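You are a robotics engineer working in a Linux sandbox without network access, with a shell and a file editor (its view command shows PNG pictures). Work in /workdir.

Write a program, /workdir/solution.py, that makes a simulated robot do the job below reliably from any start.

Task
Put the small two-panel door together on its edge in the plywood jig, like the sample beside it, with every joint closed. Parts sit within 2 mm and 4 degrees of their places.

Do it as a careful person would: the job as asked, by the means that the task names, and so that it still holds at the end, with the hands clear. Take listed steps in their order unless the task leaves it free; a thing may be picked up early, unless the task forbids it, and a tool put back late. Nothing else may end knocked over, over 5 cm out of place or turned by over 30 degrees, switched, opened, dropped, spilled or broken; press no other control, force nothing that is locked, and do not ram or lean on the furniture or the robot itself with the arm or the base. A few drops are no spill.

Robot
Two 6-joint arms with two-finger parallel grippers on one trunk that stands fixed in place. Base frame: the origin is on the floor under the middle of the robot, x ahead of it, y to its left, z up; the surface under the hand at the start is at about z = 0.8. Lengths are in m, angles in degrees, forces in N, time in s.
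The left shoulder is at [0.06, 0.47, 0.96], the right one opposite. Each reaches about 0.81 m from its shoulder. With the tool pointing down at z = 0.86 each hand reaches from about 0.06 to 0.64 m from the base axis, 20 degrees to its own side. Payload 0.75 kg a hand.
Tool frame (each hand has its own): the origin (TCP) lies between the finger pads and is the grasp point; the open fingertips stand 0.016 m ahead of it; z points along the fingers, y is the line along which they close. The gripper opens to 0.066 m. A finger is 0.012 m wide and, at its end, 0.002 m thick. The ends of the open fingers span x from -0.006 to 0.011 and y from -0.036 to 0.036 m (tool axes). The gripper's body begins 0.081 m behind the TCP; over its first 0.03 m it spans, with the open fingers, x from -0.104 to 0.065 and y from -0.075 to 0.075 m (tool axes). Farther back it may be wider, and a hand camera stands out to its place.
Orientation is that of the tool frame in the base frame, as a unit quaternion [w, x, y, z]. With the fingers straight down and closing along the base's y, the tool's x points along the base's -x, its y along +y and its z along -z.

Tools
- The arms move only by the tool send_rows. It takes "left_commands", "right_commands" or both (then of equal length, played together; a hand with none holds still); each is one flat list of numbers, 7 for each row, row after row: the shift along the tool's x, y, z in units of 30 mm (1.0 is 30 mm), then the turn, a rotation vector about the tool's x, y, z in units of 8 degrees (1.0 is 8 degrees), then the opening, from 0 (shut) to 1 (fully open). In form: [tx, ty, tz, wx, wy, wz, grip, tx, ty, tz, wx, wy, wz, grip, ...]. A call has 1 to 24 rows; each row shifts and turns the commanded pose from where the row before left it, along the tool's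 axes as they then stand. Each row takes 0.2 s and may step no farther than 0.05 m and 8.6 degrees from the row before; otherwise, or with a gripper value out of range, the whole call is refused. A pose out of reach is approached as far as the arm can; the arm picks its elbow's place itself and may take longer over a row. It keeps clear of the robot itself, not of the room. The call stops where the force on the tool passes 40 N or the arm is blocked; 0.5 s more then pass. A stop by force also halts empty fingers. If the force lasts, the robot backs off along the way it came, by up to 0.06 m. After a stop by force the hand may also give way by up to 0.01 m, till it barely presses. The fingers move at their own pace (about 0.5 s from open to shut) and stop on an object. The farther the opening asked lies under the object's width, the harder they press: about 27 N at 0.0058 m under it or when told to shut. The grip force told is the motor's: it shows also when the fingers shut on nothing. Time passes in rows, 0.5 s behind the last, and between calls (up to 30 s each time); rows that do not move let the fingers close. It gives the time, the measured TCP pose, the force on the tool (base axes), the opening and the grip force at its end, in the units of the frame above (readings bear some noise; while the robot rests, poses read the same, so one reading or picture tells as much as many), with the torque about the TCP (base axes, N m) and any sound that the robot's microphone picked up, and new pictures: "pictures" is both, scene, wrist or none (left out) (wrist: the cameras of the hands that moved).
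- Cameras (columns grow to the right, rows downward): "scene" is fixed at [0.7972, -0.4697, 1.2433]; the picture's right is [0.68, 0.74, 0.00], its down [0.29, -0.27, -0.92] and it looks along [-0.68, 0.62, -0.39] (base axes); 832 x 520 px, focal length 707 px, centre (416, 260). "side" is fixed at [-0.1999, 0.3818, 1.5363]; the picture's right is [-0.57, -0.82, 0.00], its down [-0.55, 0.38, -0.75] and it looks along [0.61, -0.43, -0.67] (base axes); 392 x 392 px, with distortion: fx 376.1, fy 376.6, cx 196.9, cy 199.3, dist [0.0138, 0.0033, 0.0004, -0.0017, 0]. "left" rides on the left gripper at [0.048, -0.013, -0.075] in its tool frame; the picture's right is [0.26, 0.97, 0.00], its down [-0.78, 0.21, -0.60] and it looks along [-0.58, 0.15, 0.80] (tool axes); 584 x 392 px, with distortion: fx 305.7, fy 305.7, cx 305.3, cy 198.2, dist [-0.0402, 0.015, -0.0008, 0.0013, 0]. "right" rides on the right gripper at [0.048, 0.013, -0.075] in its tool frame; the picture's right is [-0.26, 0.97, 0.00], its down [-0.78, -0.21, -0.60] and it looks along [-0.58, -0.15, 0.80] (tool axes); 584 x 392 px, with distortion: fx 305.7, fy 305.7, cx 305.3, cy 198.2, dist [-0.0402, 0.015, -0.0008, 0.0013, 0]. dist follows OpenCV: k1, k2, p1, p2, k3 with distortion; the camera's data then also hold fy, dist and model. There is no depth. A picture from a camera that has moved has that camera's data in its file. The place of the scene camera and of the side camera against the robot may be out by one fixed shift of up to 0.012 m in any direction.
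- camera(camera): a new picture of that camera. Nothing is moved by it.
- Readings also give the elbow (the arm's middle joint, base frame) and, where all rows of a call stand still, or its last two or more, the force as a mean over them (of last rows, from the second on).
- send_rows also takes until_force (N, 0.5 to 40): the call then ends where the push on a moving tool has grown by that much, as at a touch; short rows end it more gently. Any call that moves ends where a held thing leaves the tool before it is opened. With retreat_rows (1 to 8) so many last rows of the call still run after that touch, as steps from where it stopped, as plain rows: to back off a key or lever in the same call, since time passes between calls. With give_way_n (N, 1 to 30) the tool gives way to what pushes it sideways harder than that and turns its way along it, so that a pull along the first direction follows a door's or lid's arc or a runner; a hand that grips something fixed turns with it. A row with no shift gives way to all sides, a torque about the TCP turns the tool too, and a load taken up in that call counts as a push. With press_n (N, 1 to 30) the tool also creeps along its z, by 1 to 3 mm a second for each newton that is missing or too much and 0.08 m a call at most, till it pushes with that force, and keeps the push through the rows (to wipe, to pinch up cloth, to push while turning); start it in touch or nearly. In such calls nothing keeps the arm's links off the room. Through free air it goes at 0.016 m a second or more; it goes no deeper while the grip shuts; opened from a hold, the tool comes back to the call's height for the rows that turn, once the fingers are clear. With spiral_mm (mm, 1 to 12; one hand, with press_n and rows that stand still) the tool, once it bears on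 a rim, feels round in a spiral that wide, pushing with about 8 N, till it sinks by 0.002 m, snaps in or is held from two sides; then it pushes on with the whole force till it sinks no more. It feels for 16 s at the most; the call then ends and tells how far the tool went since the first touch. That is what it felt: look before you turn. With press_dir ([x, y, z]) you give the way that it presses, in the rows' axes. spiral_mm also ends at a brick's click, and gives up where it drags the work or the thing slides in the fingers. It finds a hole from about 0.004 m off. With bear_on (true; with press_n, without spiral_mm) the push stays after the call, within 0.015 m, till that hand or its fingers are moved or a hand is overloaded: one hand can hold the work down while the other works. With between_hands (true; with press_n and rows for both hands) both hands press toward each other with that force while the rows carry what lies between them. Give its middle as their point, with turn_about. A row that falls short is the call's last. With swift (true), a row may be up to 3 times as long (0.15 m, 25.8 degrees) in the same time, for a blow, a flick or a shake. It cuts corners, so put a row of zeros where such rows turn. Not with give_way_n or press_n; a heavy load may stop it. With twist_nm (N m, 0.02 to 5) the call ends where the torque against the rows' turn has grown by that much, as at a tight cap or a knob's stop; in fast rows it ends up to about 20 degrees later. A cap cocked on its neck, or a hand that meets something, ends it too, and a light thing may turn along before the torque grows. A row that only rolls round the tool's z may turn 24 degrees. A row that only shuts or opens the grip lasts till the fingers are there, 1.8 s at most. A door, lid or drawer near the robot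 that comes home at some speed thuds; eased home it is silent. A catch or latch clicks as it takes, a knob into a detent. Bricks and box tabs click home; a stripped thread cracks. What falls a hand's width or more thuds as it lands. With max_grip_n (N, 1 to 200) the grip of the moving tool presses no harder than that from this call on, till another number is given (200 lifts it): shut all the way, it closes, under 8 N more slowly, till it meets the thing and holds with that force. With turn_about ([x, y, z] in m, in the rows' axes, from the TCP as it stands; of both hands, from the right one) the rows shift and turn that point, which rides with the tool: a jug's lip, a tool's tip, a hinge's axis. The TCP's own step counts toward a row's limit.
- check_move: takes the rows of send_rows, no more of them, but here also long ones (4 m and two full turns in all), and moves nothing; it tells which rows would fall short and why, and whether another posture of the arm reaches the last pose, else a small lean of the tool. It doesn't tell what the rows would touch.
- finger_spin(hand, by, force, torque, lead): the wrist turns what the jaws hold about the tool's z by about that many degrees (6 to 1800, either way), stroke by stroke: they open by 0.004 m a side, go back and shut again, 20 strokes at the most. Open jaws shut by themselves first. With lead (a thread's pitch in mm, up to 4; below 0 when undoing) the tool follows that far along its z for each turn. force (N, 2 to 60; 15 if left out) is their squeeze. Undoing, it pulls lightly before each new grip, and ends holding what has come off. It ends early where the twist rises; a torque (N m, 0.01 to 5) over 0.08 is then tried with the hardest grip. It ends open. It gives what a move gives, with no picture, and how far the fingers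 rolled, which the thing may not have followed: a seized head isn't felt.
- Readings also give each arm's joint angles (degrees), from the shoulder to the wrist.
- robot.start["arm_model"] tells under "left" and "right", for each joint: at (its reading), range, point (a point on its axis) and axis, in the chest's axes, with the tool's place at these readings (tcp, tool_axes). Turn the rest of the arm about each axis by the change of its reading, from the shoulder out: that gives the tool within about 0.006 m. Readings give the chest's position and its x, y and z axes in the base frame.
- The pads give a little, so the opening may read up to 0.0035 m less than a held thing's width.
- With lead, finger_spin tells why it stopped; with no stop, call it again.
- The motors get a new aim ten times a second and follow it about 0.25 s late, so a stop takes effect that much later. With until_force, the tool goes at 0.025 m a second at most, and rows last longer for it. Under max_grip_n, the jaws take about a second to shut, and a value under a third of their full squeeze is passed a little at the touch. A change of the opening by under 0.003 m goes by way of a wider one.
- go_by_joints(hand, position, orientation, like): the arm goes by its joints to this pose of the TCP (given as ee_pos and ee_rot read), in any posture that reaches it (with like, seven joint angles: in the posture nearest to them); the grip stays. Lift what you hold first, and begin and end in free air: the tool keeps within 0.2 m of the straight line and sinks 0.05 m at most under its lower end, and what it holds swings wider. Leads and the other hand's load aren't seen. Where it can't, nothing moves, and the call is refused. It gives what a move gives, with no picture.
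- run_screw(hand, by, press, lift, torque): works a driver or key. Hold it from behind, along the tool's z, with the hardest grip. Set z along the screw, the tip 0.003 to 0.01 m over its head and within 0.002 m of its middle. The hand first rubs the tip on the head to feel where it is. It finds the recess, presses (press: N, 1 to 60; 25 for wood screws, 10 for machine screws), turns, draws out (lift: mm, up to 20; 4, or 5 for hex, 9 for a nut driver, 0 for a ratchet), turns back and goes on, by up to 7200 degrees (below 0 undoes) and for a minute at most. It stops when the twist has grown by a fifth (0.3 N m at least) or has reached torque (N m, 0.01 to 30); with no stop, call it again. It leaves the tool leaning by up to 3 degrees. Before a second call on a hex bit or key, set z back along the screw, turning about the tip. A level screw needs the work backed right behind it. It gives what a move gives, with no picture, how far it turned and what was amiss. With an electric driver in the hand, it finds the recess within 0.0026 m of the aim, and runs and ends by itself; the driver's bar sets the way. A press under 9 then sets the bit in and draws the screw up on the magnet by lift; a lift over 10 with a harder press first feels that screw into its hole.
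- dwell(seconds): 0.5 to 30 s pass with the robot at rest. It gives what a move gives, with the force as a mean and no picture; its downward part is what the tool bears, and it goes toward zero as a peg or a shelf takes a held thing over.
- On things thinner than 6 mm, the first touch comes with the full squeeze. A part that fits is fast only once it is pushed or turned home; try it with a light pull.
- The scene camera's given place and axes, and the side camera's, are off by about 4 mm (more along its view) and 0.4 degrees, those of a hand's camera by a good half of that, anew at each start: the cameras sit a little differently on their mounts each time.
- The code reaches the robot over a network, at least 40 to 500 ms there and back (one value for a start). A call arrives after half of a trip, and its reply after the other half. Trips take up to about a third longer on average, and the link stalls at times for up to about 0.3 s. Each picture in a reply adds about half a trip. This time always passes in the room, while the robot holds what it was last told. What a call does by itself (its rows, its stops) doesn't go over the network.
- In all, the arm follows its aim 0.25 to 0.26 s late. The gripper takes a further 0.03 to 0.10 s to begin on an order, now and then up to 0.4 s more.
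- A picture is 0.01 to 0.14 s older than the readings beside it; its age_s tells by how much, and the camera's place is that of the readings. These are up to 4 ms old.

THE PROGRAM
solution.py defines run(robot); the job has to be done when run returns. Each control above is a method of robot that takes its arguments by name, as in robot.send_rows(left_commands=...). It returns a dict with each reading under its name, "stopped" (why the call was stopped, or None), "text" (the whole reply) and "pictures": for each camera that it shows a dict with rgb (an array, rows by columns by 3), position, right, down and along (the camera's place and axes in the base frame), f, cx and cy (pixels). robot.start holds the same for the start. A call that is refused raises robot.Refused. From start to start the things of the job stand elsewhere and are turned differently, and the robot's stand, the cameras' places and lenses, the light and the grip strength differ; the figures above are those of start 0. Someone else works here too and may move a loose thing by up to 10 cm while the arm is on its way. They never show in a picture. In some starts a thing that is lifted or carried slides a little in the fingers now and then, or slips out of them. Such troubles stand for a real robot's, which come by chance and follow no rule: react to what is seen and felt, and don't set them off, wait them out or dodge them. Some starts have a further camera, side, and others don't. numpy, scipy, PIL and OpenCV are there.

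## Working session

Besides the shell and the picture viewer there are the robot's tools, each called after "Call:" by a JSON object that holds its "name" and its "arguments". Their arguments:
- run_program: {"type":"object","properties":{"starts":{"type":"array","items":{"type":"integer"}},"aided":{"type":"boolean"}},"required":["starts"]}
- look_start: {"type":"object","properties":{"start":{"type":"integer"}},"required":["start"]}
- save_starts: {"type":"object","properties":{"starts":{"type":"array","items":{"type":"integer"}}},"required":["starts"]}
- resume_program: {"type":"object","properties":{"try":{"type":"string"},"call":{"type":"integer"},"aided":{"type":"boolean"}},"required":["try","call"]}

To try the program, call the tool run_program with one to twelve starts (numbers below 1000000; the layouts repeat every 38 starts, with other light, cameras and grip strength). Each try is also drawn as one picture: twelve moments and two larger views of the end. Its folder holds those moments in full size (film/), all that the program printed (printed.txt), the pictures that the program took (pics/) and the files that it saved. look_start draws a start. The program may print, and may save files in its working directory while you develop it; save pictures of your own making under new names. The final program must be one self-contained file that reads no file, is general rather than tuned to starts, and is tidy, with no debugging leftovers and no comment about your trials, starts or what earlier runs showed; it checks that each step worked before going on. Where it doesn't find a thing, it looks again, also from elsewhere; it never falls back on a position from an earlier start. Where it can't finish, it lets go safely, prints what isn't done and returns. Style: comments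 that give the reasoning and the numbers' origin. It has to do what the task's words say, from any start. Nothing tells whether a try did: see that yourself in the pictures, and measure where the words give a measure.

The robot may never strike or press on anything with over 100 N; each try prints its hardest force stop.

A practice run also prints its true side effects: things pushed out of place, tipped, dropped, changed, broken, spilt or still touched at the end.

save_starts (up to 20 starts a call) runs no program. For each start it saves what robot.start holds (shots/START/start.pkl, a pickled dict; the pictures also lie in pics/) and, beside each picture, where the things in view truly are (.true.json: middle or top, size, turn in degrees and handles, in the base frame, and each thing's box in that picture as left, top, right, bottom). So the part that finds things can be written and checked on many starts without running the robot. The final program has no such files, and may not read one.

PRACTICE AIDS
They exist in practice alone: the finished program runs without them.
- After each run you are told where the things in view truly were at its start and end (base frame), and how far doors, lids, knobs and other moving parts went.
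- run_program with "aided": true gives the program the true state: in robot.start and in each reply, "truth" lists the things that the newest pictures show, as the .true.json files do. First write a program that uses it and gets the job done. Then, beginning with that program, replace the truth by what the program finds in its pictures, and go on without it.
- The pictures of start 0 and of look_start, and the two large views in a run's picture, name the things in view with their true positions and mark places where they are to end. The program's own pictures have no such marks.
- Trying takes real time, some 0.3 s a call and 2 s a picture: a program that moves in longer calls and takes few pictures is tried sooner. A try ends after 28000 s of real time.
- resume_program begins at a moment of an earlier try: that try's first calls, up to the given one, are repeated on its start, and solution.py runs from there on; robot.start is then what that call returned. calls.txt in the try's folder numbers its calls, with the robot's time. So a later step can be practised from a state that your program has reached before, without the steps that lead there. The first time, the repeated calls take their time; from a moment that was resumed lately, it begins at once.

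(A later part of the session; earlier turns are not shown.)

```bash
cd /workdir; wc -l src/*.py; cat src/p1_geometry.py src/p2_body.py
```

```text
  239 src/p1_geometry.py
   90 src/p2_body.py
  340 src/p3_belief.py
  188 src/p4_arm.py
  158 src/p5_cell.py
   92 src/p6_survey.py
  170 src/p7_detect.py
  119 src/p8_grasp.py
  218 src/p9_hands.py
  244 src/pa_job.py
 1858 total
import collections
import functools
import itertools

import cv2
import numpy as np
from scipy.spatial.transform import Rotation

MM = 0.001
DEG = np.pi / 180
BENCH = 0.8
EX, EY, EZ = np.eye(3)


class Setback(Exception):
    """A step did not work out; the job looks at things afresh and tries again."""


# --------------------------------------------------------------------------------------
# Poses (4 x 4 matrices; most helpers also take stacks of them)
# --------------------------------------------------------------------------------------

def unit(v):
    return v / np.maximum(np.linalg.norm(v, axis=-1, keepdims=True), 1e-12)


def skew(v):
    return np.cross(np.eye(3), np.asarray(v, float)[..., None, :])


def rot(vector):
    angle = np.linalg.norm(vector, axis=-1)[..., None, None]
    k = skew(unit(np.asarray(vector, float)))
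    return np.eye(3) + np.sin(angle) * k + (1 - np.cos(angle)) * (k @ k)


def pose(R=np.eye(3), p=(0, 0, 0)):
    T = np.zeros(np.broadcast_shapes(np.shape(R)[:-2], np.shape(p)[:-1]) + (4, 4))
    T[..., :3, :3], T[..., :3, 3], T[..., 3, 3] = R, p, 1
    return T


def inverse(T):
    back = np.swapaxes(T[..., :3, :3], -1, -2)
    return pose(back, -(back @ T[..., :3, 3:])[..., 0])


def apply(T, points):
    return points @ np.swapaxes(T[..., :3, :3], -1, -2) + T[..., None, :3, 3]


def moved(T, shift):
    return pose(T[..., :3, :3], T[..., :3, 3] + shift)


def backed(T, length):
    return moved(T, -length * T[..., :3, 2])


def nudge(T, step):
    """Shifts T by step[:3] and turns it about its own origin by step[3:]."""
    return pose(rot(step[..., 3:]) @ T[..., :3, :3], T[..., :3, 3] + step[..., :3])


def step_to(T, goal):
    """The step that nudges T onto goal."""
    turn = Rotation.from_matrix(goal[:3, :3] @ T[:3, :3].T).as_rotvec()
    return np.r_[goal[:3, 3] - T[:3, 3], turn]


def lever(arm):
    """How a point at `arm` from a frame's origin shifts with that frame's step (3 x 6)."""
    return np.concatenate([np.broadcast_to(np.eye(3), np.shape(arm) + (3,)), -skew(arm)], -1)


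def spread(mm, degrees):
    return np.r_[np.ones(3) * mm * MM, np.ones(3) * degrees * DEG]


def box(x, y, z):
    """Low and high corner in metres from three sizes (centred) or ranges in millimetres."""
    return np.array([(-v / 2, v / 2) if np.isscalar(v) else v for v in (x, y, z)], float).T * MM


def skin(boxes, pitch):
    """Points on the faces of boxes, at most `pitch` apart."""
    points = []
    for low, high in boxes:
        axes = [np.linspace(a, b, int(np.ceil((b - a) / pitch)) + 1) for a, b in zip(low, high)]
        grid = np.stack(np.meshgrid(*axes), -1).reshape(-1, 3)
        points.append(grid[((grid == low) | (grid == high)).any(1)])
    return np.concatenate(points)


def distance(points, solids, cap=50 * MM):
    """Signed distance of points to the nearest of solids (pairs of boxes and pose), up to cap."""
    flat = np.float32(points).reshape(-1, 3).T.copy()
    nearest = np.full(flat.shape[1], cap, np.float32)
    for boxes, T in solids:
        low, high = boxes[:, 0].min(0), boxes[:, 1].max(0)
        middle, reach = T[:3, :3] @ (high + low) / 2 + T[:3, 3], np.abs(T[:3, :3]) @ (high - low) / 2
        k = np.flatnonzero((np.abs(flat - np.float32(middle)[:, None])
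                            < np.float32(reach + cap)[:, None]).all(0))
        local = np.float32(T[:3, :3].T) @ (flat[:, k] - np.float32(T[:3, 3:]))
        for low, high in np.float32(boxes) if len(k) else ():
            out = np.maximum(low[:, None] - local, local - high[:, None])
            gap = np.sqrt((np.maximum(out, 0) ** 2).sum(0)) + np.minimum(out.max(0), 0)
            nearest[k] = np.minimum(nearest[k], gap)
    return nearest.reshape(np.shape(points)[:-1])


def grown(solids, margin):
    return [(boxes + [[-margin], [margin]], T) for boxes, T in solids]


def cast(eye, rays, solids):
    """For rays eye + t * ray: the t at which each first meets a solid, and which one."""
    depth, which = np.full(len(rays), np.inf), np.full(len(rays), -1)

    def entry(origin, slope, low, high):
        a, b = (low - origin)[:, None] * slope, (high - origin)[:, None] * slope
        near, far = np.minimum(a, b).max(0), np.maximum(a, b).min(0)
        return np.where((near < far) & (near > 0), near, np.inf)

    for n, (boxes, T) in enumerate(solids):
        origin, slope = (eye - T[:3, 3]) @ T[:3, :3], 1 / (T[:3, :3].T @ rays.T + 1e-12)
        low, high = boxes[:, 0].min(0), boxes[:, 1].max(0)
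        within = ((low < origin) & (origin < high)).all()
        k = np.flatnonzero(within | (entry(origin, slope, low, high) < depth))
        if len(k):
            t = np.min([entry(origin, slope[:, k], *b) for b in boxes], 0)
            nearer = t < depth[k]
            depth[k[nearer]], which[k[nearer]] = t[nearer], n
    return depth, which


def in_sight(eye, X, solids):
    return (cast(eye, X.reshape(-1, 3) - eye, solids)[0] > 1).reshape(X.shape[:-1])


# --------------------------------------------------------------------------------------
# The shapes of the parts and fixtures
# --------------------------------------------------------------------------------------

class Shape:
    """Boxes minus holes, with sample points every 1.5 mm along all outer edges.

    Rounded edges show `ease` mm inside the sharp ones.
    """

    def __init__(self, wood, solids, holes=(), ease=0.0):
        self.wood, self.ease, self.bulk = wood, ease * MM, np.array(solids)
        # The share of its edges that a true fit finds at the least; those of walnut are faint.
        self.least = 0.55 if wood == "walnut" else 0.7
        self.half = np.abs(self.bulk).max((0, 1))
        self.skin = skin(solids, 12 * MM)
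        self.corners = skin(solids, 1.0)
        self.core = skin(self.bulk + [[2 * MM], [-2 * MM]], 30 * MM)
        cuts = [np.unique(np.round([b[:, k] for b in [*solids, *holes]], 7)) for k in range(3)]
        cells = np.stack(np.meshgrid(*[(c[1:] + c[:-1]) / 2 for c in cuts], indexing="ij"), -1)
        full = np.zeros(cells.shape[:3], bool)
        for group, value in ((solids, True), (holes, False)):
            for low, high in group:
                full[((cells > low) & (cells < high)).all(-1)] = value
        self.boxes = np.array(list(self._merge(cuts, full)))
        rows = np.array(list(self._edges(cuts, full)))
        points, self.along, self.face_a, self.face_b = np.split(rows[:, :12], 4, 1)
        self.points = points - self.ease * (self.face_a + self.face_b)
        self.edge, self.rank = rows[:, 12:14].T.astype(int)
        self.to_corner = rows[:, 14]
        # A few points on every edge, for trying many poses at once.
        count = np.bincount(self.edge)[self.edge]
        few = (self.rank % 16 == 8) | ((self.rank == 0) & (count >= 8) & (count <= 18))
        self.frame = self.points[few], self.along[few], (self.face_a[few], self.face_b[few])

    @staticmethod
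    def _merge(cuts, full):
        """Covers the full cells with few boxes, each grown as far as it goes."""
        todo = full.copy()
        while todo.any():
            low = np.argwhere(todo)[0]
            high = low + 1
            for k, (end, way) in itertools.product(range(3), ((high, 1), (low, -1))):
                while low[k] >= 0 and high[k] <= full.shape[k] \
                        and full[tuple(map(slice, low, high))].all():
                    end[k] += way
                end[k] -= way
            todo[tuple(map(slice, low, high))] = False
            yield [[cuts[k][end[k]] for k in range(3)] for end in (low, high)]

    @staticmethod
    def _edges(cuts, full):
        """An outer edge runs where just one of the four cells round a grid line is full."""
        axes, padded, number = np.eye(3), np.pad(full, 1), 0
        for k, a, b in ((0, 1, 2), (1, 2, 0), (2, 0, 1)):
            for i, j, c in itertools.product(range(len(cuts[a])), range(len(cuts[b])), range(4)):
                four = padded.transpose(a, b, k)[i:i + 2, j:j + 2].reshape(4, -1)
                ends = np.flatnonzero(np.diff(np.int8(four[c] & (four.sum(0) == 1))))
                for start, stop in cuts[k][ends].reshape(-1, 2):
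                    count, number = int((stop - start) / (1.5 * MM)), number + 1
                    for n in range(count):
                        s = (stop - start) * (n + 0.5) / count
                        point = axes[a] * cuts[a][i] + axes[b] * cuts[b][j] + axes[k] * (start + s)
                        yield [*point, *axes[k], *axes[a] * (1 - 2 * (c // 2)),
                               *axes[b] * (1 - 2 * (c % 2)), number, n - count // 2,
                               min(s, stop - start - s)]


# Sizes in mm, measured from the hand cameras' pictures to about 0.2 mm. Every part's axes
# are those it has in the door: x along the stiles, y through the door, z up. The grooves
# are 6.4 wide for tenons and panel tongues of about 5.3, which leaves half a millimetre a side.
GROOVE = 6.4
STILE = Shape("maple", [box(260, 18, 35)],
              [box(244.4, GROOVE, (9.3, 17.5))]
              + [box(x, GROOVE, (-2.5, 17.5)) for x in ((-122.2, -102.8), 18.6, (102.8, 122.2))])
END_RAIL = Shape("maple", [box(35, 18, 100), box(18.4, 5.2, 138)],
                 [box((9.2, 17.5), GROOVE, 100)], ease=0.35)
CROSS_RAIL = Shape("maple", [box(34, 18, 100), box(17.6, 5.2, 138)],
                   [box(x, GROOVE, 100) for x in ((8.8, 17), (-17, -8.8))], ease=0.35)
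PANEL = Shape("walnut", [box(93, 5.3, 115), box(68.5, 13, 90.5)], ease=0.3)
JIG = Shape("ply", [box(296, 67.4, (0, 27.6))], [box(261.6, 20, (12, 27.6))], ease=0.15)
PANEL_RACK = Shape("ply", [box(125, 100, (0, 35.8))],
                   [box(96.3, y, (4, 35.8)) for y in ((-35.2, -20.8), (20.8, 35.2))], ease=0.15)
RAIL_RACK = Shape("ply", [box(170, 60, (0, 23.8))],
                  [box((x - 3.8, x + 3.8), 21, (4, 23.8)) for x in (-58, 0, 58)], ease=0.15)
SAMPLE = Shape("maple", [box(260, 18, (12, 182))],
               [box(x, y, (47, 147)) for x in ((-95, -17), (17, 95)) for y in ((-9, -3), (3, 9))],
               ease=0.1)
# Until it is seen where their grooves are, parts are fitted without them.
STILE_BLANK = Shape("maple", STILE.bulk)
RAIL_BLANK = Shape("maple", (END_RAIL.bulk + CROSS_RAIL.bulk) / 2, ease=0.35)

# The turns that leave a part looking the same.
HALF_TURNS = pose(rot(np.pi * np.eye(4, 3, -1)))
SYMMETRIES = {STILE: HALF_TURNS[[0, 3]], END_RAIL: HALF_TURNS[:2], CROSS_RAIL: HALF_TURNS, PANEL: HALF_TURNS}


def trace(*words):
    pass


# --------------------------------------------------------------------------------------
# The arm's kinematics and outline
# --------------------------------------------------------------------------------------

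# From robot.start["arm_model"]: upper arm (with its crank), forearm, wrist centre to TCP.
# Both arms are described with the right one's joint signs, from the shoulder.
UPPER, CRANK, FOREARM, HAND = 0.30585, 11.227 * DEG, 0.3, 0.2
TOOL_AT_ZERO = rot(90 * DEG * EY)
# Joint ranges less a margin; the elbow stays bent and the wrist off its singular straight.
JOINT_RANGE = np.array([[-165, -90, 26, -165, 14, -168], [165, 66, 168, 165, 121, 168]]) * DEG


def links(q):
    """Elbow, wrist centre, tool pose and joint axes for joint angles q (..., 6)."""
    def turn(axis, angle):
        return rot(angle[..., None] * axis)

    waist = turn(EZ, q[..., 0])
    elbow = (waist @ turn(EY, q[..., 1] + CRANK))[..., 2] * UPPER
    forearm = waist @ turn(EY, q[..., 1] + q[..., 2] - 90 * DEG)
    wrist = elbow + forearm[..., 0] * FOREARM
    hand = forearm @ turn(EX, q[..., 3]) @ turn(EY, q[..., 4])
    tool = pose(hand @ turn(EX, q[..., 5]) @ TOOL_AT_ZERO, wrist + hand[..., 0] * HAND)
    axes = [waist[..., 2], waist[..., 1], waist[..., 1], forearm[..., 0], hand[..., 1], hand[..., 0]]
    return elbow, wrist, tool, axes


def forward(q):
    return links(q)[2]


def jacobian(q):
    elbow, wrist, tool, axes = links(q)
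    arms = tool[:3, 3] - np.array([0 * elbow, 0 * elbow, elbow, wrist, wrist, wrist])
    return np.c_[np.cross(axes, arms), axes].T


def joints_for(T):
    """Joint angles for tool poses; beyond its reach the arm comes out straight."""
    wrist = T[..., :3, 3] - T[..., :3, 2] * HAND
    waist, out = np.arctan2(wrist[..., 1], wrist[..., 0]), np.hypot(wrist[..., 0], wrist[..., 1])
    cosine = ((wrist * wrist).sum(-1) - UPPER ** 2 - FOREARM ** 2) / (2 * UPPER * FOREARM)
    bend = np.arccos(np.clip(cosine, -1, 1))
    lean = np.arctan2(out, wrist[..., 2]) \
        - np.arctan2(FOREARM * np.sin(bend), UPPER + FOREARM * np.cos(bend))
    forearm = rot(waist[..., None] * EZ) @ rot((lean + bend - 90 * DEG)[..., None] * EY)
    M = np.swapaxes(forearm, -1, -2) @ T[..., :3, :3] @ TOOL_AT_ZERO.T
    return np.stack([waist, lean - CRANK, bend + CRANK, np.arctan2(M[..., 1, 0], -M[..., 2, 0]),
                     np.arccos(np.clip(M[..., 0, 0], -1, 1)),
                     np.arctan2(M[..., 0, 1], M[..., 0, 2])], -1)


def leeway(q):
    """How far the joint nearest to the end of its range is from it."""
    return np.minimum(q - JOINT_RANGE[0], JOINT_RANGE[1] - q).min(-1)


OPEN = 66 * MM
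TIP = 16 * MM
# The gripper's outline in tool axes (mm), from the task's figures and side-on pictures of it.
# A finger's cross-sections: z, x from and to, and y from and to beyond half the opening.
FINGER = np.array([[16, -3, 8, 0, 2.5], [11, -5, 10, 0.4, 4.5], [5, -7, 12, 0.9, 7],
                   [-3, -10, 15, 1.5, 10], [-13, -14, 18, 2.3, 14], [-27, -20, 24, 3.4, 20],
                   [-44, -28, 30, 4.8, 26], [-58, -24, 24, 6, 27], [-75, -21, 21, 6, 27]]) * MM
# The fingers' rail, the motor, the housing on -x, the hand camera on +x and the wrist.
HOUSING = np.array([box((-37, 21), 152, (-98, -74)), box((-39, 20), 64, (-145, -98)),
                    box((-113, -39), 54, (-138, -92)), box((21, 65), 50, (-94, -70)),
                    box(60, 60, (-200, -145))])
HOUSING_SKIN = skin(HOUSING, 26 * MM)
LINK_RADIUS = 42 * MM


def finger_points(gap):
    return np.array([(x, side * (gap / 2 + y), z) for z, x0, x1, y0, y1 in FINGER
                     for x in (x0, (x0 + x1) / 2, x1) for y in (y0, y1) for side in (1, -1)])


def gripper_points(gap):
    return np.r_[finger_points(gap), HOUSING_SKIN]


def gripper_boxes(gap):
    boxes = list(HOUSING)
    for (a, b), side in itertools.product(zip(FINGER, FINGER[1:]), (1, -1)):
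        _, x0, x1, y0, y1 = (a + b) / 2
        inner, outer = side * (gap / 2 + y0), side * (gap / 2 + y1)
        boxes.append([[x0, min(inner, outer), b[0]], [x1, max(inner, outer), a[0]]])
    return np.array(boxes)
```

```bash
cd /workdir; cat src/p3_belief.py src/p4_arm.py
```

```text
# --------------------------------------------------------------------------------------
# What is known: one Kalman filter over the poses of arms, cameras and things
# --------------------------------------------------------------------------------------

class Belief:
    """Frames, and the joint covariance P of their errors (six entries each)."""

    def __init__(self):
        self.frames, self.P = [], np.zeros((0, 0))

    def correct(self, x):
        for frame, step in zip(self.frames, x.reshape(-1, 6)):
            frame.correct(step)

    def save(self):
        return self.P.copy(), [dict(vars(frame)) for frame in self.frames]

    def restore(self, saved):
        self.P = saved[0].copy()
        for frame, state in zip(self.frames, saved[1]):
            vars(frame).update(state)


class Frame:
    """An uncertain pose, given in its parent's axes."""

    def __init__(self, belief, local, sigma, parent=None):
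        self.belief, self.span = belief, slice(len(belief.P), len(belief.P) + 6)
        belief.frames.append(self)
        belief.P = np.pad(belief.P, (0, 6))
        self.put(local, sigma, parent)

    @property
    def T(self):
        return self.local if self.parent is None else self.parent.T @ self.local

    def put(self, local, sigma, parent=None):
        self.local, self.parent = local, parent
        self.fade(0, sigma)

    def fade(self, keep, sigma):
        """Keeps that share of the frame's error, and adds new ones (six sizes, or a mode a row)."""
        P, modes = self.belief.P, np.diag(sigma) if np.ndim(sigma) == 1 else sigma
        P[self.span] *= keep
        P[:, self.span] *= keep
        P[self.span, self.span] += modes.T @ modes

    def correct(self, step):
        self.local = nudge(self.local, step)

    def own_jacobian(self):
        return np.eye(6)

    def jacobian(self, at):
        """How the belief's entries shift the point `at`, riding with this frame, and turn it."""
        J = np.zeros((6, len(self.belief.P))) if self.parent is None else self.parent.jacobian(at)
        axes = np.eye(3) if self.parent is None else self.parent.T[:3, :3]
        carry = np.r_[lever(at - self.T[:3, 3]), np.eye(6)[3:]]
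        J[:, self.span] = carry @ np.kron(np.eye(2), axes) @ self.own_jacobian()
        return J

    def attach(self, parent):
        """From now on the frame rides with `parent`, or with None it stays where it is."""
        T, P = self.T, self.belief.P
        J, origin = self.jacobian(T[:3, 3]), np.eye(4)
        if parent is not None:
            J, origin = J - parent.jacobian(T[:3, 3]), parent.T
        change = np.eye(len(P))
        change[self.span] = np.kron(np.eye(2), origin[:3, :3].T) @ J
        self.belief.P = change @ P @ change.T
        self.local, self.parent = inverse(origin) @ T, parent


class Joints(Frame):
    """The tool's pose at the joint readings q; its six errors are the joints' zero offsets."""

    offsets = q = np.zeros(6)

    def correct(self, step):
        self.offsets = self.offsets + step
        self.local = forward(self.q + self.offsets)

    def own_jacobian(self):
        return jacobian(self.q + self.offsets)


class Thing(Frame):
    def __init__(self, belief, name, shape, T, sigma):
        super().__init__(belief, T, sigma)
        self.name, self.shape, self.blank = name, shape, shape

    @property
    def solid(self):
        return self.shape.boxes, self.T


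# --------------------------------------------------------------------------------------
# Pictures, and the fit of known shapes to their edges
# --------------------------------------------------------------------------------------

BINS = 12


def camera_pose(picture):
    u, _, v = np.linalg.svd(np.array([picture[k] for k in ("right", "down", "along")], float).T)
    return pose(u @ v, picture["position"])


class View:
    """One picture with its edges, its wood colours and where the robot hides the view."""

    def __init__(self, picture, camera, robot_solids):
        self.camera = camera
        self.focal = np.array([picture["f"], picture.get("fy", picture["f"])])
        self.centre = np.array([picture["cx"], picture["cy"]]) - 0.5
        self.dist = np.array(picture.get("dist", np.zeros(5)), float)
        rgb = cv2.GaussianBlur(np.float32(picture["rgb"]), (0, 0), 0.7)
        self.size = np.array(rgb.shape[1::-1])
        self.image = rgb @ np.float32([[1 / 3, 1, -0.5], [1 / 3, 0, 1], [1 / 3, -1, -0.5]])

        # Warmth is log(red / blue) over that of the pale bench: about 0.45 on plywood and
        # 0.6 to 1.3 on maple, whatever the brightness. The casts differ by up to 0.15.
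        self.light = rgb.max(-1)
        warmth = np.log((rgb[..., 0] + 2) / (rgb[..., 2] + 2))
        pale = (self.light > 100) & (warmth < 0.25)
        tint, self.bench_light = [np.median(v[pale]) if pale.sum() > 2000 else usual
                                  for v, usual in ((warmth, 0.07), (self.light, 170))]
        self.warmth = warmth - tint

        # The robot is black; so is its table, hence only black within its outline counts.
        black = np.uint8((self.light < 100) & (self.light - rgb.min(-1) < 8 + 0.25 * self.light))
        black = cv2.dilate(cv2.morphologyEx(black, cv2.MORPH_OPEN, np.ones((3, 3))), np.ones((9, 9)))
        grid = np.stack(np.meshgrid(*[np.arange(4, n + 4, 8) for n in self.size]), -1)
        outline = cast(self.T[:3, 3], self.rays(grid), robot_solids)[1] >= 0
        outline = cv2.dilate(np.uint8(outline.reshape(grid.shape[:2])), np.ones((5, 5)))
        self.hidden = black * np.kron(outline, np.ones((8, 8)))[:len(rgb), :self.size[0]] > 0
        self.hidden = np.pad(self.hidden[4:-4, 4:-4], 4, constant_values=True)

    @property
    def T(self):
        return self.camera.T

    def to_edge(self):
        """For each of BINS directions, how many eighths of a pixel off such an edge runs."""
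        level = cv2.GaussianBlur(self.image[..., 0], (0, 0), 1.5)[..., None] + 25
        gx, gy = (cv2.Sobel(self.image, cv2.CV_32F, *k, scale=250) / level for k in ((1, 0), (0, 1)))
        a, b, c = (gx * gx).sum(-1), (gy * gy).sum(-1), (gx * gy).sum(-1)
        angle, size = np.arctan2(2 * c, a - b) / 2, np.sqrt((a + b) / 2 + np.hypot((a - b) / 2, c))
        edges = cv2.Canny(np.int16(size * np.cos(angle)), np.int16(size * np.sin(angle)), 50, 100,
                          L2gradient=True) * ~self.hidden > 0
        return np.stack([cv2.convertScaleAbs(np.minimum(32, cv2.distanceTransform(
            np.uint8(~edges | (np.cos(2 * (angle - k * np.pi / BINS)) < np.cos(30 * DEG))),
            cv2.DIST_L2, 3)), alpha=8) for k in range(BINS)])

    def colour_odds(self, wood):
        """For each pixel, the log odds that it shows this wood. Maple is warmer than plywood."""
        if wood == "maple":
            odds = (self.warmth - 0.62) * 8
        else:
            odds = np.minimum((self.warmth - 0.2) * 8, (0.6 * self.bench_light - self.light) / 15)
        return cv2.dilate(np.clip(odds, -2, 0.5), np.ones((3, 3)))

    def nearness(self, u, bins, blur):
        """Whether the places u can be seen, and from 0 to 1 how near to such edges they are."""
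        seen, index = self.pixel(u)
        return seen, np.exp(-0.5 * (np.arange(256) / (8 * blur)) ** 2)[self.to_edge[(bins, *index)]]

    def project(self, X):
        T = self.T
        local = T[:3, :3].T @ X.reshape(-1, 3).T - (T[:3, 3] @ T[:3, :3])[:, None]
        x, y = np.clip(local[:2] / np.maximum(local[2], MM), -1.6, 1.6)
        (k1, k2, p1, p2), r = self.dist[:4], x * x + y * y
        scale = 1 + (k1 + k2 * r) * r + 2 * p2 * x + 2 * p1 * y
        return np.stack([(x * scale + p2 * r) * self.focal[0] + self.centre[0],
                         (y * scale + p1 * r) * self.focal[1] + self.centre[1]], -1).reshape(X.shape[:-1] + (2,))

    def slope(self, X):
        """How the pixels of the points X change with them (2 x 3 each)."""
        steps = self.project(X[..., None, :] + np.eye(4, 3) * 1e-6)
        return np.swapaxes(steps[..., :3, :] - steps[..., 3:, :], -1, -2) / 1e-6

    def rays(self, pixels):
        x = cv2.undistortPoints(((pixels - self.centre) / self.focal).reshape(-1, 1, 2),
                                np.eye(3), self.dist)[:, 0]
        return np.c_[x, np.ones(len(x))] @ self.T[:3, :3].T

    def pixel(self, u):
        """Whether the places u can be seen, and their index into the picture."""
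        index = tuple(np.clip(u[..., k] + 0.5, 0, self.size[k] - 1).astype(int) for k in (1, 0))
        return ~self.hidden[index], index

    def sees(self, X, solids):
        """Which of the points X are in the picture and hidden by neither solids nor robot."""
        eye = self.T[:3, 3]
        return self.pixel(self.project(X))[0] & ((X - eye) @ self.T[:3, 2] > 0.03) & in_sight(eye, X, solids)

    def outline(self, shape, T, solids, pitch, whole=False):
        """Points about `pitch` pixels apart on the shape's edges that no solid hides.

        Gives their numbers, places, pixels and the edges' normals in the picture.
        """
        camera, R = self.T, T[:3, :3]
        eye, X = camera[:3, 3], apply(T, shape.points)
        facing = unit((eye - X) @ R)
        k = np.flatnonzero((np.maximum((shape.face_a * facing).sum(1), (shape.face_b * facing).sum(1)) > 0.02)
                           & ((X - eye) @ camera[:3, 2] > 0.03))
        u = self.project(X[k])
        along = self.project(X[k] + shape.along[k] @ R.T * MM) - u
        scale = np.linalg.norm(along, axis=1) + 1e-9
        keep = (shape.rank[k] % np.maximum(1, np.round(pitch / (1.5 * scale))) == 0) \
            & (shape.to_corner[k] / MM * scale > 2) & (whole | ((u > -30) & (u < self.size + 30)).all(1))
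        k, u, along = k[keep], u[keep], along[keep]
        proud = X[k] + (shape.face_a + shape.face_b)[k] @ R.T * (shape.ease + 0.2 * MM)
        keep = cast(eye, proud - eye, solids)[0] > 1
        return k[keep], X[k[keep]], u[keep], unit(along[keep])[:, ::-1] * [1, -1]

    def edges_near(self, u, normal, window):
        """Along each normal, the offset of the likeliest edge and its contrast."""
        s = np.arange(-window - 2, window + 2.1, 0.5)
        line = u[:, None] + s[:, None] * normal[:, None]
        profile = sum(cv2.remap(self.image, np.float32(line + (normal[:, ::-1] * [a, -a])[:, None]),
                                None, cv2.INTER_LINEAR, borderMode=cv2.BORDER_REPLICATE)
                      for a in (-1.2, 0, 1.2)) / 3
        change = np.linalg.norm(profile[:, 3:] - profile[:, :-3], axis=-1) / 1.5
        a, b, c, s = change[:, :-2], change[:, 1:-1], change[:, 2:], s[1:-4] + 0.75
        contrast = b / ((profile[:, 4:-1, 0] + profile[:, 1:-4, 0]) / 2 + 25)
        contrast *= (b >= a) & (b > c) & (contrast > 0.025)
        best = np.arange(len(u)), (np.minimum(contrast, 0.12) * np.exp(-0.85 * (s / window) ** 2)).argmax(1)
        return s[best[1]] + 0.25 * ((a - c) / np.minimum(a - 2 * b + c, -1e-6))[best], contrast[best]


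def direction_bin(normal):
    return np.round(np.arctan2(normal[..., 1], normal[..., 0]) / np.pi * BINS).astype(int) % BINS


def against(view, thing):
    """How the belief's entries move the thing against the view's camera (6 x entries)."""
    at = thing.T[:3, 3]
    return thing.jacobian(at) - view.camera.jacobian(at)


def search(frame, pairs, solids, rng):
    """Tries poses all over the frame's uncertainty; gives the correction that fits best.

    A cross-entropy search on the distance to like-running edges. It is left out where
    the outlines are known to a pixel or so, which `fit` takes in by itself.
    """
    P = frame.belief.P
    G = frame.jacobian(frame.T[:3, 3])
    modes = np.linalg.solve(np.linalg.cholesky(G @ P @ G.T + 1e-12 * np.eye(6)), G @ P).T
    groups = []
    for view, thing in pairs:
        k, X, u, normal = view.outline(thing.shape, thing.T, solids, 5)
        # A long edge counts little more than a short one, which alone fixes the way along it.
        edge = thing.shape.edge[k]
        keep = rng.random(len(k)) < 1.3 / np.sqrt(np.bincount(edge)[edge])
        X, u, normal = X[keep], u[keep], normal[keep]
        J = view.slope(X) @ lever(X - thing.T[:3, 3]) @ (against(view, thing) @ modes)
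        groups.append((view, u, direction_bin(normal), J))
    shifts = np.concatenate([np.linalg.norm(group[3], axis=(1, 2)) for group in groups])
    if len(shifts) < 15 or np.percentile(shifts, 80) < 1.5:
        return np.zeros(len(P))
    every = len(shifts) // 400 + 1
    tries = rng.normal(size=(1500, 6))
    for blur in np.geomspace(np.clip(np.median(shifts) / 2, 2, 6), 1.2, 9):
        score = -0.5 * (tries ** 2).sum(1)
        for view, u, bins, J in groups:
            seen, near = view.nearness(u[::every] + np.tensordot(tries, J[::every], (1, 2)), bins[::every], blur)
            score += np.where(seen, near, 0.35).sum(1)
        best = tries[np.argsort(-score)[:40]]
        scatter = rng.multivariate_normal(np.zeros(6), 0.4 * np.cov(best.T) + 1e-5 * np.eye(6), 480)
        tries = np.r_[best, np.tile(best, (12, 1)) + scatter]
    return modes @ best[0]


def measure(view, thing, solids, window):
    """Edge offsets in pixels, their weights, and how they change with the thing's step."""
    k, X, u, normal = view.outline(thing.shape, thing.T, solids, 5)
    edge, apart = thing.shape.edge[k], u[:, None] - u
    # Two edges that nearly coincide in the picture blur into one, and tell nothing.
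    twin = (np.abs((apart * normal[:, None]).sum(-1)) < 3) & ((apart ** 2).sum(-1) < 30) \
        & (np.abs(normal @ normal.T) > 0.9) & (edge[:, None] != edge)
    keep, eye = view.pixel(u)[0], view.T[:3, 3]
    if keep.any() and thing.shape.wood == "walnut":
        # Inner edges of dark wood are too faint to blur its outline, and too round from nearby.
        outer = np.any([cast(eye, view.rays(u + beside), [thing.solid])[1] < 0 for beside in (normal, -normal)], 0)
        twin &= outer | ~outer[:, None]
        keep &= np.linalg.norm(X - eye, axis=1) > np.where(outer, 0.07, 0.12)
    keep &= ~twin.any(1)
    if not keep.any():
        return None
    X, normal, edge = X[keep], normal[keep], edge[keep]
    offset, contrast = view.edges_near(u[keep], normal, window)
    # A point is good to 0.3 px, but those of one edge share another 0.2 px; edges that lie
    # on the bench are smeared by their shadow.
    length = np.bincount(edge)[edge]
    weight = np.minimum(contrast / 0.08, 1) / (0.09 + 0.04 * length)
    weight[X[:, 2] < BENCH + 2 * MM] *= 0.1
    slope = (normal[:, None] @ view.slope(X) @ lever(X - thing.T[:3, 3]))[:, 0]
    return offset, weight, slope, length ** -0.5


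def fit(belief, pairs, solids, start):
    """Updates the belief from the edges of (view, thing) pairs, beginning at `start`.

    An iterated filter step with robust weights. `solids` gives the present occluders.
    Returns the share of edge points that were found, and how many there were to find.
    """
    x, P = start, belief.P
    belief.correct(x)
    for window in (4, 3, 2):
        occluders = solids()
        seen = [(view, thing, *edges) for view, thing in pairs
                if (edges := measure(view, thing, occluders, window))]
        if not seen:
            belief.correct(-x)
            return 0.0, 0
        G = np.concatenate([against(view, thing) for view, thing, *_ in seen])
        # The shapes are not exact, so no picture tells more than this.
        S = G @ P @ G.T + np.diag(np.tile(spread(0.1, 0.05), len(seen)) ** 2)
        y = now = (G @ x).reshape(-1, 6)
        for cut in np.linspace(window, window / 2, 5):
            A, b = np.zeros_like(S), np.zeros(len(S))
            for n, (_, _, offset, weight, g, _) in enumerate(seen):
                miss = offset - g @ (y[n] - now[n])
                gw = g.T * weight * np.maximum(1 - (miss / cut) ** 2, 0) ** 2
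                block = slice(6 * n, 6 * n + 6)
                A[block, block], b[block] = gw @ g, gw @ (offset + g @ now[n])
            gain = np.linalg.inv(np.eye(len(S)) + A @ S)
            y = (S @ gain @ b).reshape(-1, 6)
        x, before = P @ G.T @ gain @ b, x
        belief.correct(x - before)
    P = P - P @ G.T @ gain @ A @ G @ P
    belief.P = (P + P.T) / 2
    found = np.concatenate([(weight > 0) & (np.abs(offset - g @ (y[n] - now[n])) < 0.9)
                            for n, (_, _, offset, weight, g, _) in enumerate(seen)])
    return np.average(found, weights=np.concatenate([entry[-1] for entry in seen])), len(found)


# --------------------------------------------------------------------------------------
# One arm: where it truly is, and how to get it to a pose in spite of its friction
# --------------------------------------------------------------------------------------

# Fitted to how far the readings trail their commands: each joint's sag in degrees per metre
# of lever of upper arm, forearm and hand, and its friction with no load on it.
SAG = np.array([[0, 0, 0], [2.8, 1.7, 0.7], [0, 1.1, 0.3], [0, 0, 1.2], [0, 0, 1.1], [0, 0, 0]]) * DEG
FRICTION = np.array([0.22, 0.26, 0.21, 0.17, 0.15, 0.16]) * DEG


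def sag(q):
    elbow, wrist, tool, axes = links(q)
    return (np.cross(SAG @ [elbow, wrist - elbow, tool[:3, 3] - wrist], -EZ) * axes).sum(1)


def rows_between(a, b):
    """Joint angles from a to b in rows of at most 48 mm and 8.4 degrees."""
    step = (step_to(forward(a), forward(b)) / spread(48, 8.4)).reshape(2, 3)
    if np.linalg.norm(step, axis=1).max() < 1:
        return [b]
    return rows_between(a, (a + b) / 2) + rows_between((a + b) / 2, b)


class Arm:
    """The readings miss the true pose by offsets of the base, the joints and the camera's mount.

    The filter learns those from the pictures. What then remains (about 0.25 mm and 0.07
    degrees) is the `tool` frame's own error, which is drawn anew as the arm moves on.
    """

    def __init__(self, robot, belief, side):
        self.robot, self.side, start = robot, side, robot.start
        self.signs = np.array([1, 1, 1, 1, 1, 1] if side == "right" else [-1, 1, 1, -1, 1, -1])
        self.nominal = pose(p=np.add(start["chest position"], start["arm_model"][side]["point"][1]))
        self.base = Frame(belief, self.nominal, np.r_[10 * MM, 6 * MM, 6 * MM, np.full(3, 0.6 * DEG)])
        self.joints = Joints(belief, np.eye(4), np.array([1, 1, 1, 2.5, 2.5, 2]) * DEG, self.base)
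        self.tool = Frame(belief, np.eye(4), spread(0, 0), self.joints)
        self.read(start)
        mount = inverse(self.nominal @ forward(self.q)) @ camera_pose(start["pictures"][side])
        self.camera = Frame(belief, mount, spread(4, 0.3), self.tool)
        self.opening = self.opened = self.width = OPEN
        self.load = self.mate = None
        # The commanded pose's error, each joint's bias, and factors on its sag and friction.
        self.trim = np.zeros(24)
        self.doubt = np.diag(np.r_[np.zeros(6), np.full(6, 0.1 * DEG), np.full(12, 0.25)] ** 2)
        self.guess_aim(spread(3, 0.4))

    @property
    def q(self):
        return self.joints.q

    @property
    def T(self):
        return self.tool.T

    def read(self, reply):
        """The joint readings come in steps of 0.1 degrees; the pose reading refines them."""
        q = np.delete(reply[self.side + "_joint angles"], 2) * self.signs * DEG
        turn = Rotation.from_quat(np.roll(reply[self.side + "_ee_rot"], -1)).as_matrix()
        miss = step_to(self.nominal @ forward(q), pose(turn, reply[self.side + "_ee_pos"]))
        J = jacobian(q)
        q = q + J.T @ np.linalg.solve(J @ J.T + np.diag(spread(0.12, 0.08) / (0.035 * DEG)) ** 2, miss)
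        self.gap = reply[self.side + "_finger_gap"]
        if (q != self.q).any():
            keep = 0.85 * np.exp(-np.abs(q - self.q).max() / (30 * DEG))
            self.tool.fade(keep, spread(0.25, 0.07) * np.sqrt(1 - keep ** 2))
            self.tool.local = nudge(np.eye(4), keep * step_to(np.eye(4), self.tool.local))
            self.joints.q = q
            self.joints.correct(0)

    def pose_at(self, q):
        return self.base.T @ forward(q + self.joints.offsets)

    def reading_for(self, T):
        """The joint readings at which the tool truly is at T."""
        return joints_for(inverse(self.base.T) @ T @ inverse(self.tool.local)) - self.joints.offsets

    def solids(self, q=None):
        """The gripper, and the upper arm and forearm as square bars."""
        q = self.q if q is None else q
        solids = [(gripper_boxes(self.gap), self.pose_at(q))]
        elbow, wrist, _, axes = links(q + self.joints.offsets)
        for a, b in ((0 * elbow, elbow), (elbow, wrist)):
            along, r = unit(b - a), LINK_RADIUS
            bar = np.array([[[-r, -r, -r], [np.linalg.norm(b - a) + r, r, r]]])
            solids.append((bar, self.base.T @ pose(np.c_[along, axes[1], np.cross(along, axes[1])], a)))
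        return solids

    def points(self):
        """The outline of the gripper and of what it holds, in tool axes."""
        points = gripper_points(self.gap)
        return points if self.load is None else np.r_[points, apply(self.load.local, self.load.shape.skin)]

    def clearance(self, Q, points, obstacles):
        """For joint readings Q: how far the forearm and these points of the tool keep off."""
        elbow, wrist, tool, _ = links(Q + self.joints.offsets)
        limb = elbow[..., None, :] + np.linspace(0, 1, 8)[:, None] * (wrist - elbow)[..., None, :]
        return np.minimum(distance(apply(self.base.T @ tool, points), obstacles).min(-1),
                          distance(apply(self.base.T, limb), obstacles, 0.1).min(-1) - LINK_RADIUS)

    def guess_aim(self, sigma):
        """Rows start from the commanded pose, which no reading gives; so it is learnt too."""
        self.aim, self.anchor = self.q - 0.7 * sag(self.q), forward(self.q)[:3, 3]
        self.trim[:6] = self.doubt[:6] = self.doubt[:, :6] = 0
        self.doubt[:6, :6] = np.diag(sigma ** 2)

    def command(self, q, way=0):
        """The command that brings the joints to q going that way, and how `trim` enters it."""
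        load = sag(q)
        drag = way * (FRICTION + 0.55 * np.abs(load))
        rigid = np.linalg.solve(jacobian(q), np.r_[lever(forward(q)[:3, 3] - self.anchor), np.eye(6)[3:]])
        terms = np.c_[rigid, np.eye(6), np.diag(load), np.diag(drag)]
        return q - load + drag + terms @ self.trim, terms

    def send(self, aims, pictures=None):
        """Commands these joint angles. Fingers that are to open wider do so only at the end."""
        path = np.array([row for a, b in zip([self.aim, *aims], aims) for row in rows_between(a, b)])
        openings = np.full(len(path), min(self.opened, self.opening))
        openings[-3:] = self.opening
        for k in np.array_split(np.arange(len(path)), (len(path) + 23) // 24):
            T = forward(np.array([self.aim, *path[k]]))
            steps = inverse(T[:-1]) @ T[1:]
            rows = np.c_[steps[:, :3, 3] / (30 * MM),
                         Rotation.from_matrix(steps[:, :3, :3]).as_rotvec() / (8 * DEG),
                         np.clip(openings[k] / OPEN, 0, 1)]
            options = {"pictures": pictures} if pictures and k[-1] == len(path) - 1 else {}
            try:
                reply = self.robot.send_rows(**{self.side + "_commands": rows.ravel().tolist()}, **options)
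            except self.robot.Refused as refusal:
                raise Setback(f"a move of the {self.side} arm was refused ({refusal})") from refusal
            self.read(reply)
            self.mate.read(reply)
            self.aim, self.opened = path[k[-1]], openings[k[-1]]
            if reply["stopped"] or "out of reach" in reply["text"]:
                self.guess_aim(spread(8, 1.5))
                raise Setback(f"the {self.side} arm was stopped ({reply['stopped'] or 'out of reach'})")
        return reply

    def set_fingers(self, opening):
        """Works the fingers, with the arm's command eased to where the arm is."""
        self.opening = opening
        return self.send([self.command(self.q)[0]] * 3)

    def follow(self, path, pace=30 * MM, free=True, pictures=None):
        """Takes the joints along a path of readings, each command as far ahead as they trail.

        In free air, what the joints miss at the end goes into `trim`. The commands then
        end in the middle of the friction, where the arm stays put instead of creeping.
        """
        path = np.array([self.q, *path])
        fine = np.concatenate([path[:1]] + [np.linspace(a, b, 21)[1:] for a, b in zip(path, path[1:])])
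        T = forward(fine)
        steps = [np.linalg.norm(np.diff(T[:, :3, 3], axis=0), axis=1) / pace,
                 np.linalg.norm(np.diff(T[:, :3, :3], axis=0), axis=(1, 2)) / (2 ** 0.5 * 8 * DEG),
                 np.abs(np.diff(fine, axis=0)).max(1) / (10 * DEG)]
        length = np.r_[0, np.cumsum(np.max(steps, 0) + 1e-9)]
        # Rows grow from and shrink to nothing over three rows, so that nothing overshoots.
        count = int(length[-1] + min(2.9, 1 + 2 * length[-1]))
        sizes = np.minimum(3, np.minimum(np.arange(count) + 1, count - np.arange(count)))
        marks = np.cumsum(sizes) / sizes.sum() * length[-1]
        aims, last, way = [], path[0], np.zeros(6)
        for q in np.transpose([np.interp(marks, length, joint) for joint in fine.T]):
            # A joint that breaks free slips by 0.15 degrees or more, so less isn't asked for.
            going = np.abs(q - last) > 0.1 * DEG
            way, last = np.where(going, np.sign(q - last), way), np.where(going, q, last)
            aim, terms = self.command(q, way)
            aims.append(aim)
        if not free:
            return self.send(aims + [aim], pictures)
        reply = self.send(aims + [aim, aim, self.command(q)[0]], pictures)
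        moved_far = np.abs(q - path[0]) > 0.5 * DEG
        self.doubt[6:12, 6:12] += np.diag((0.04 * DEG * moved_far) ** 2)
        noise = np.diag(np.where(moved_far, 0.15 * DEG, np.where(way, 0.3 * DEG, 1)) ** 2)
        gain = self.doubt @ terms.T @ np.linalg.inv(terms @ self.doubt @ terms.T + noise)
        self.trim = self.trim + gain @ np.clip(q - self.q, -2 * DEG, 2 * DEG)
        self.doubt = self.doubt - gain @ terms @ self.doubt
        return reply

    def slide(self, *poses, pace=12 * MM, **options):
        """Goes through these poses along straight lines."""
        shares = np.linspace(0, 1, 7)[1:, None]
        Q = self.reading_for(np.concatenate([nudge(a, shares * step_to(a, b))
                                             for a, b in zip((self.T, *poses), poses)]))
        if leeway(Q).min() < -6 * DEG or np.abs(np.diff([self.q, *Q], axis=0)).max() > 25 * DEG:
            raise Setback(f"the {self.side} arm cannot go straight there")
        return self.follow(Q, pace, **options)
```

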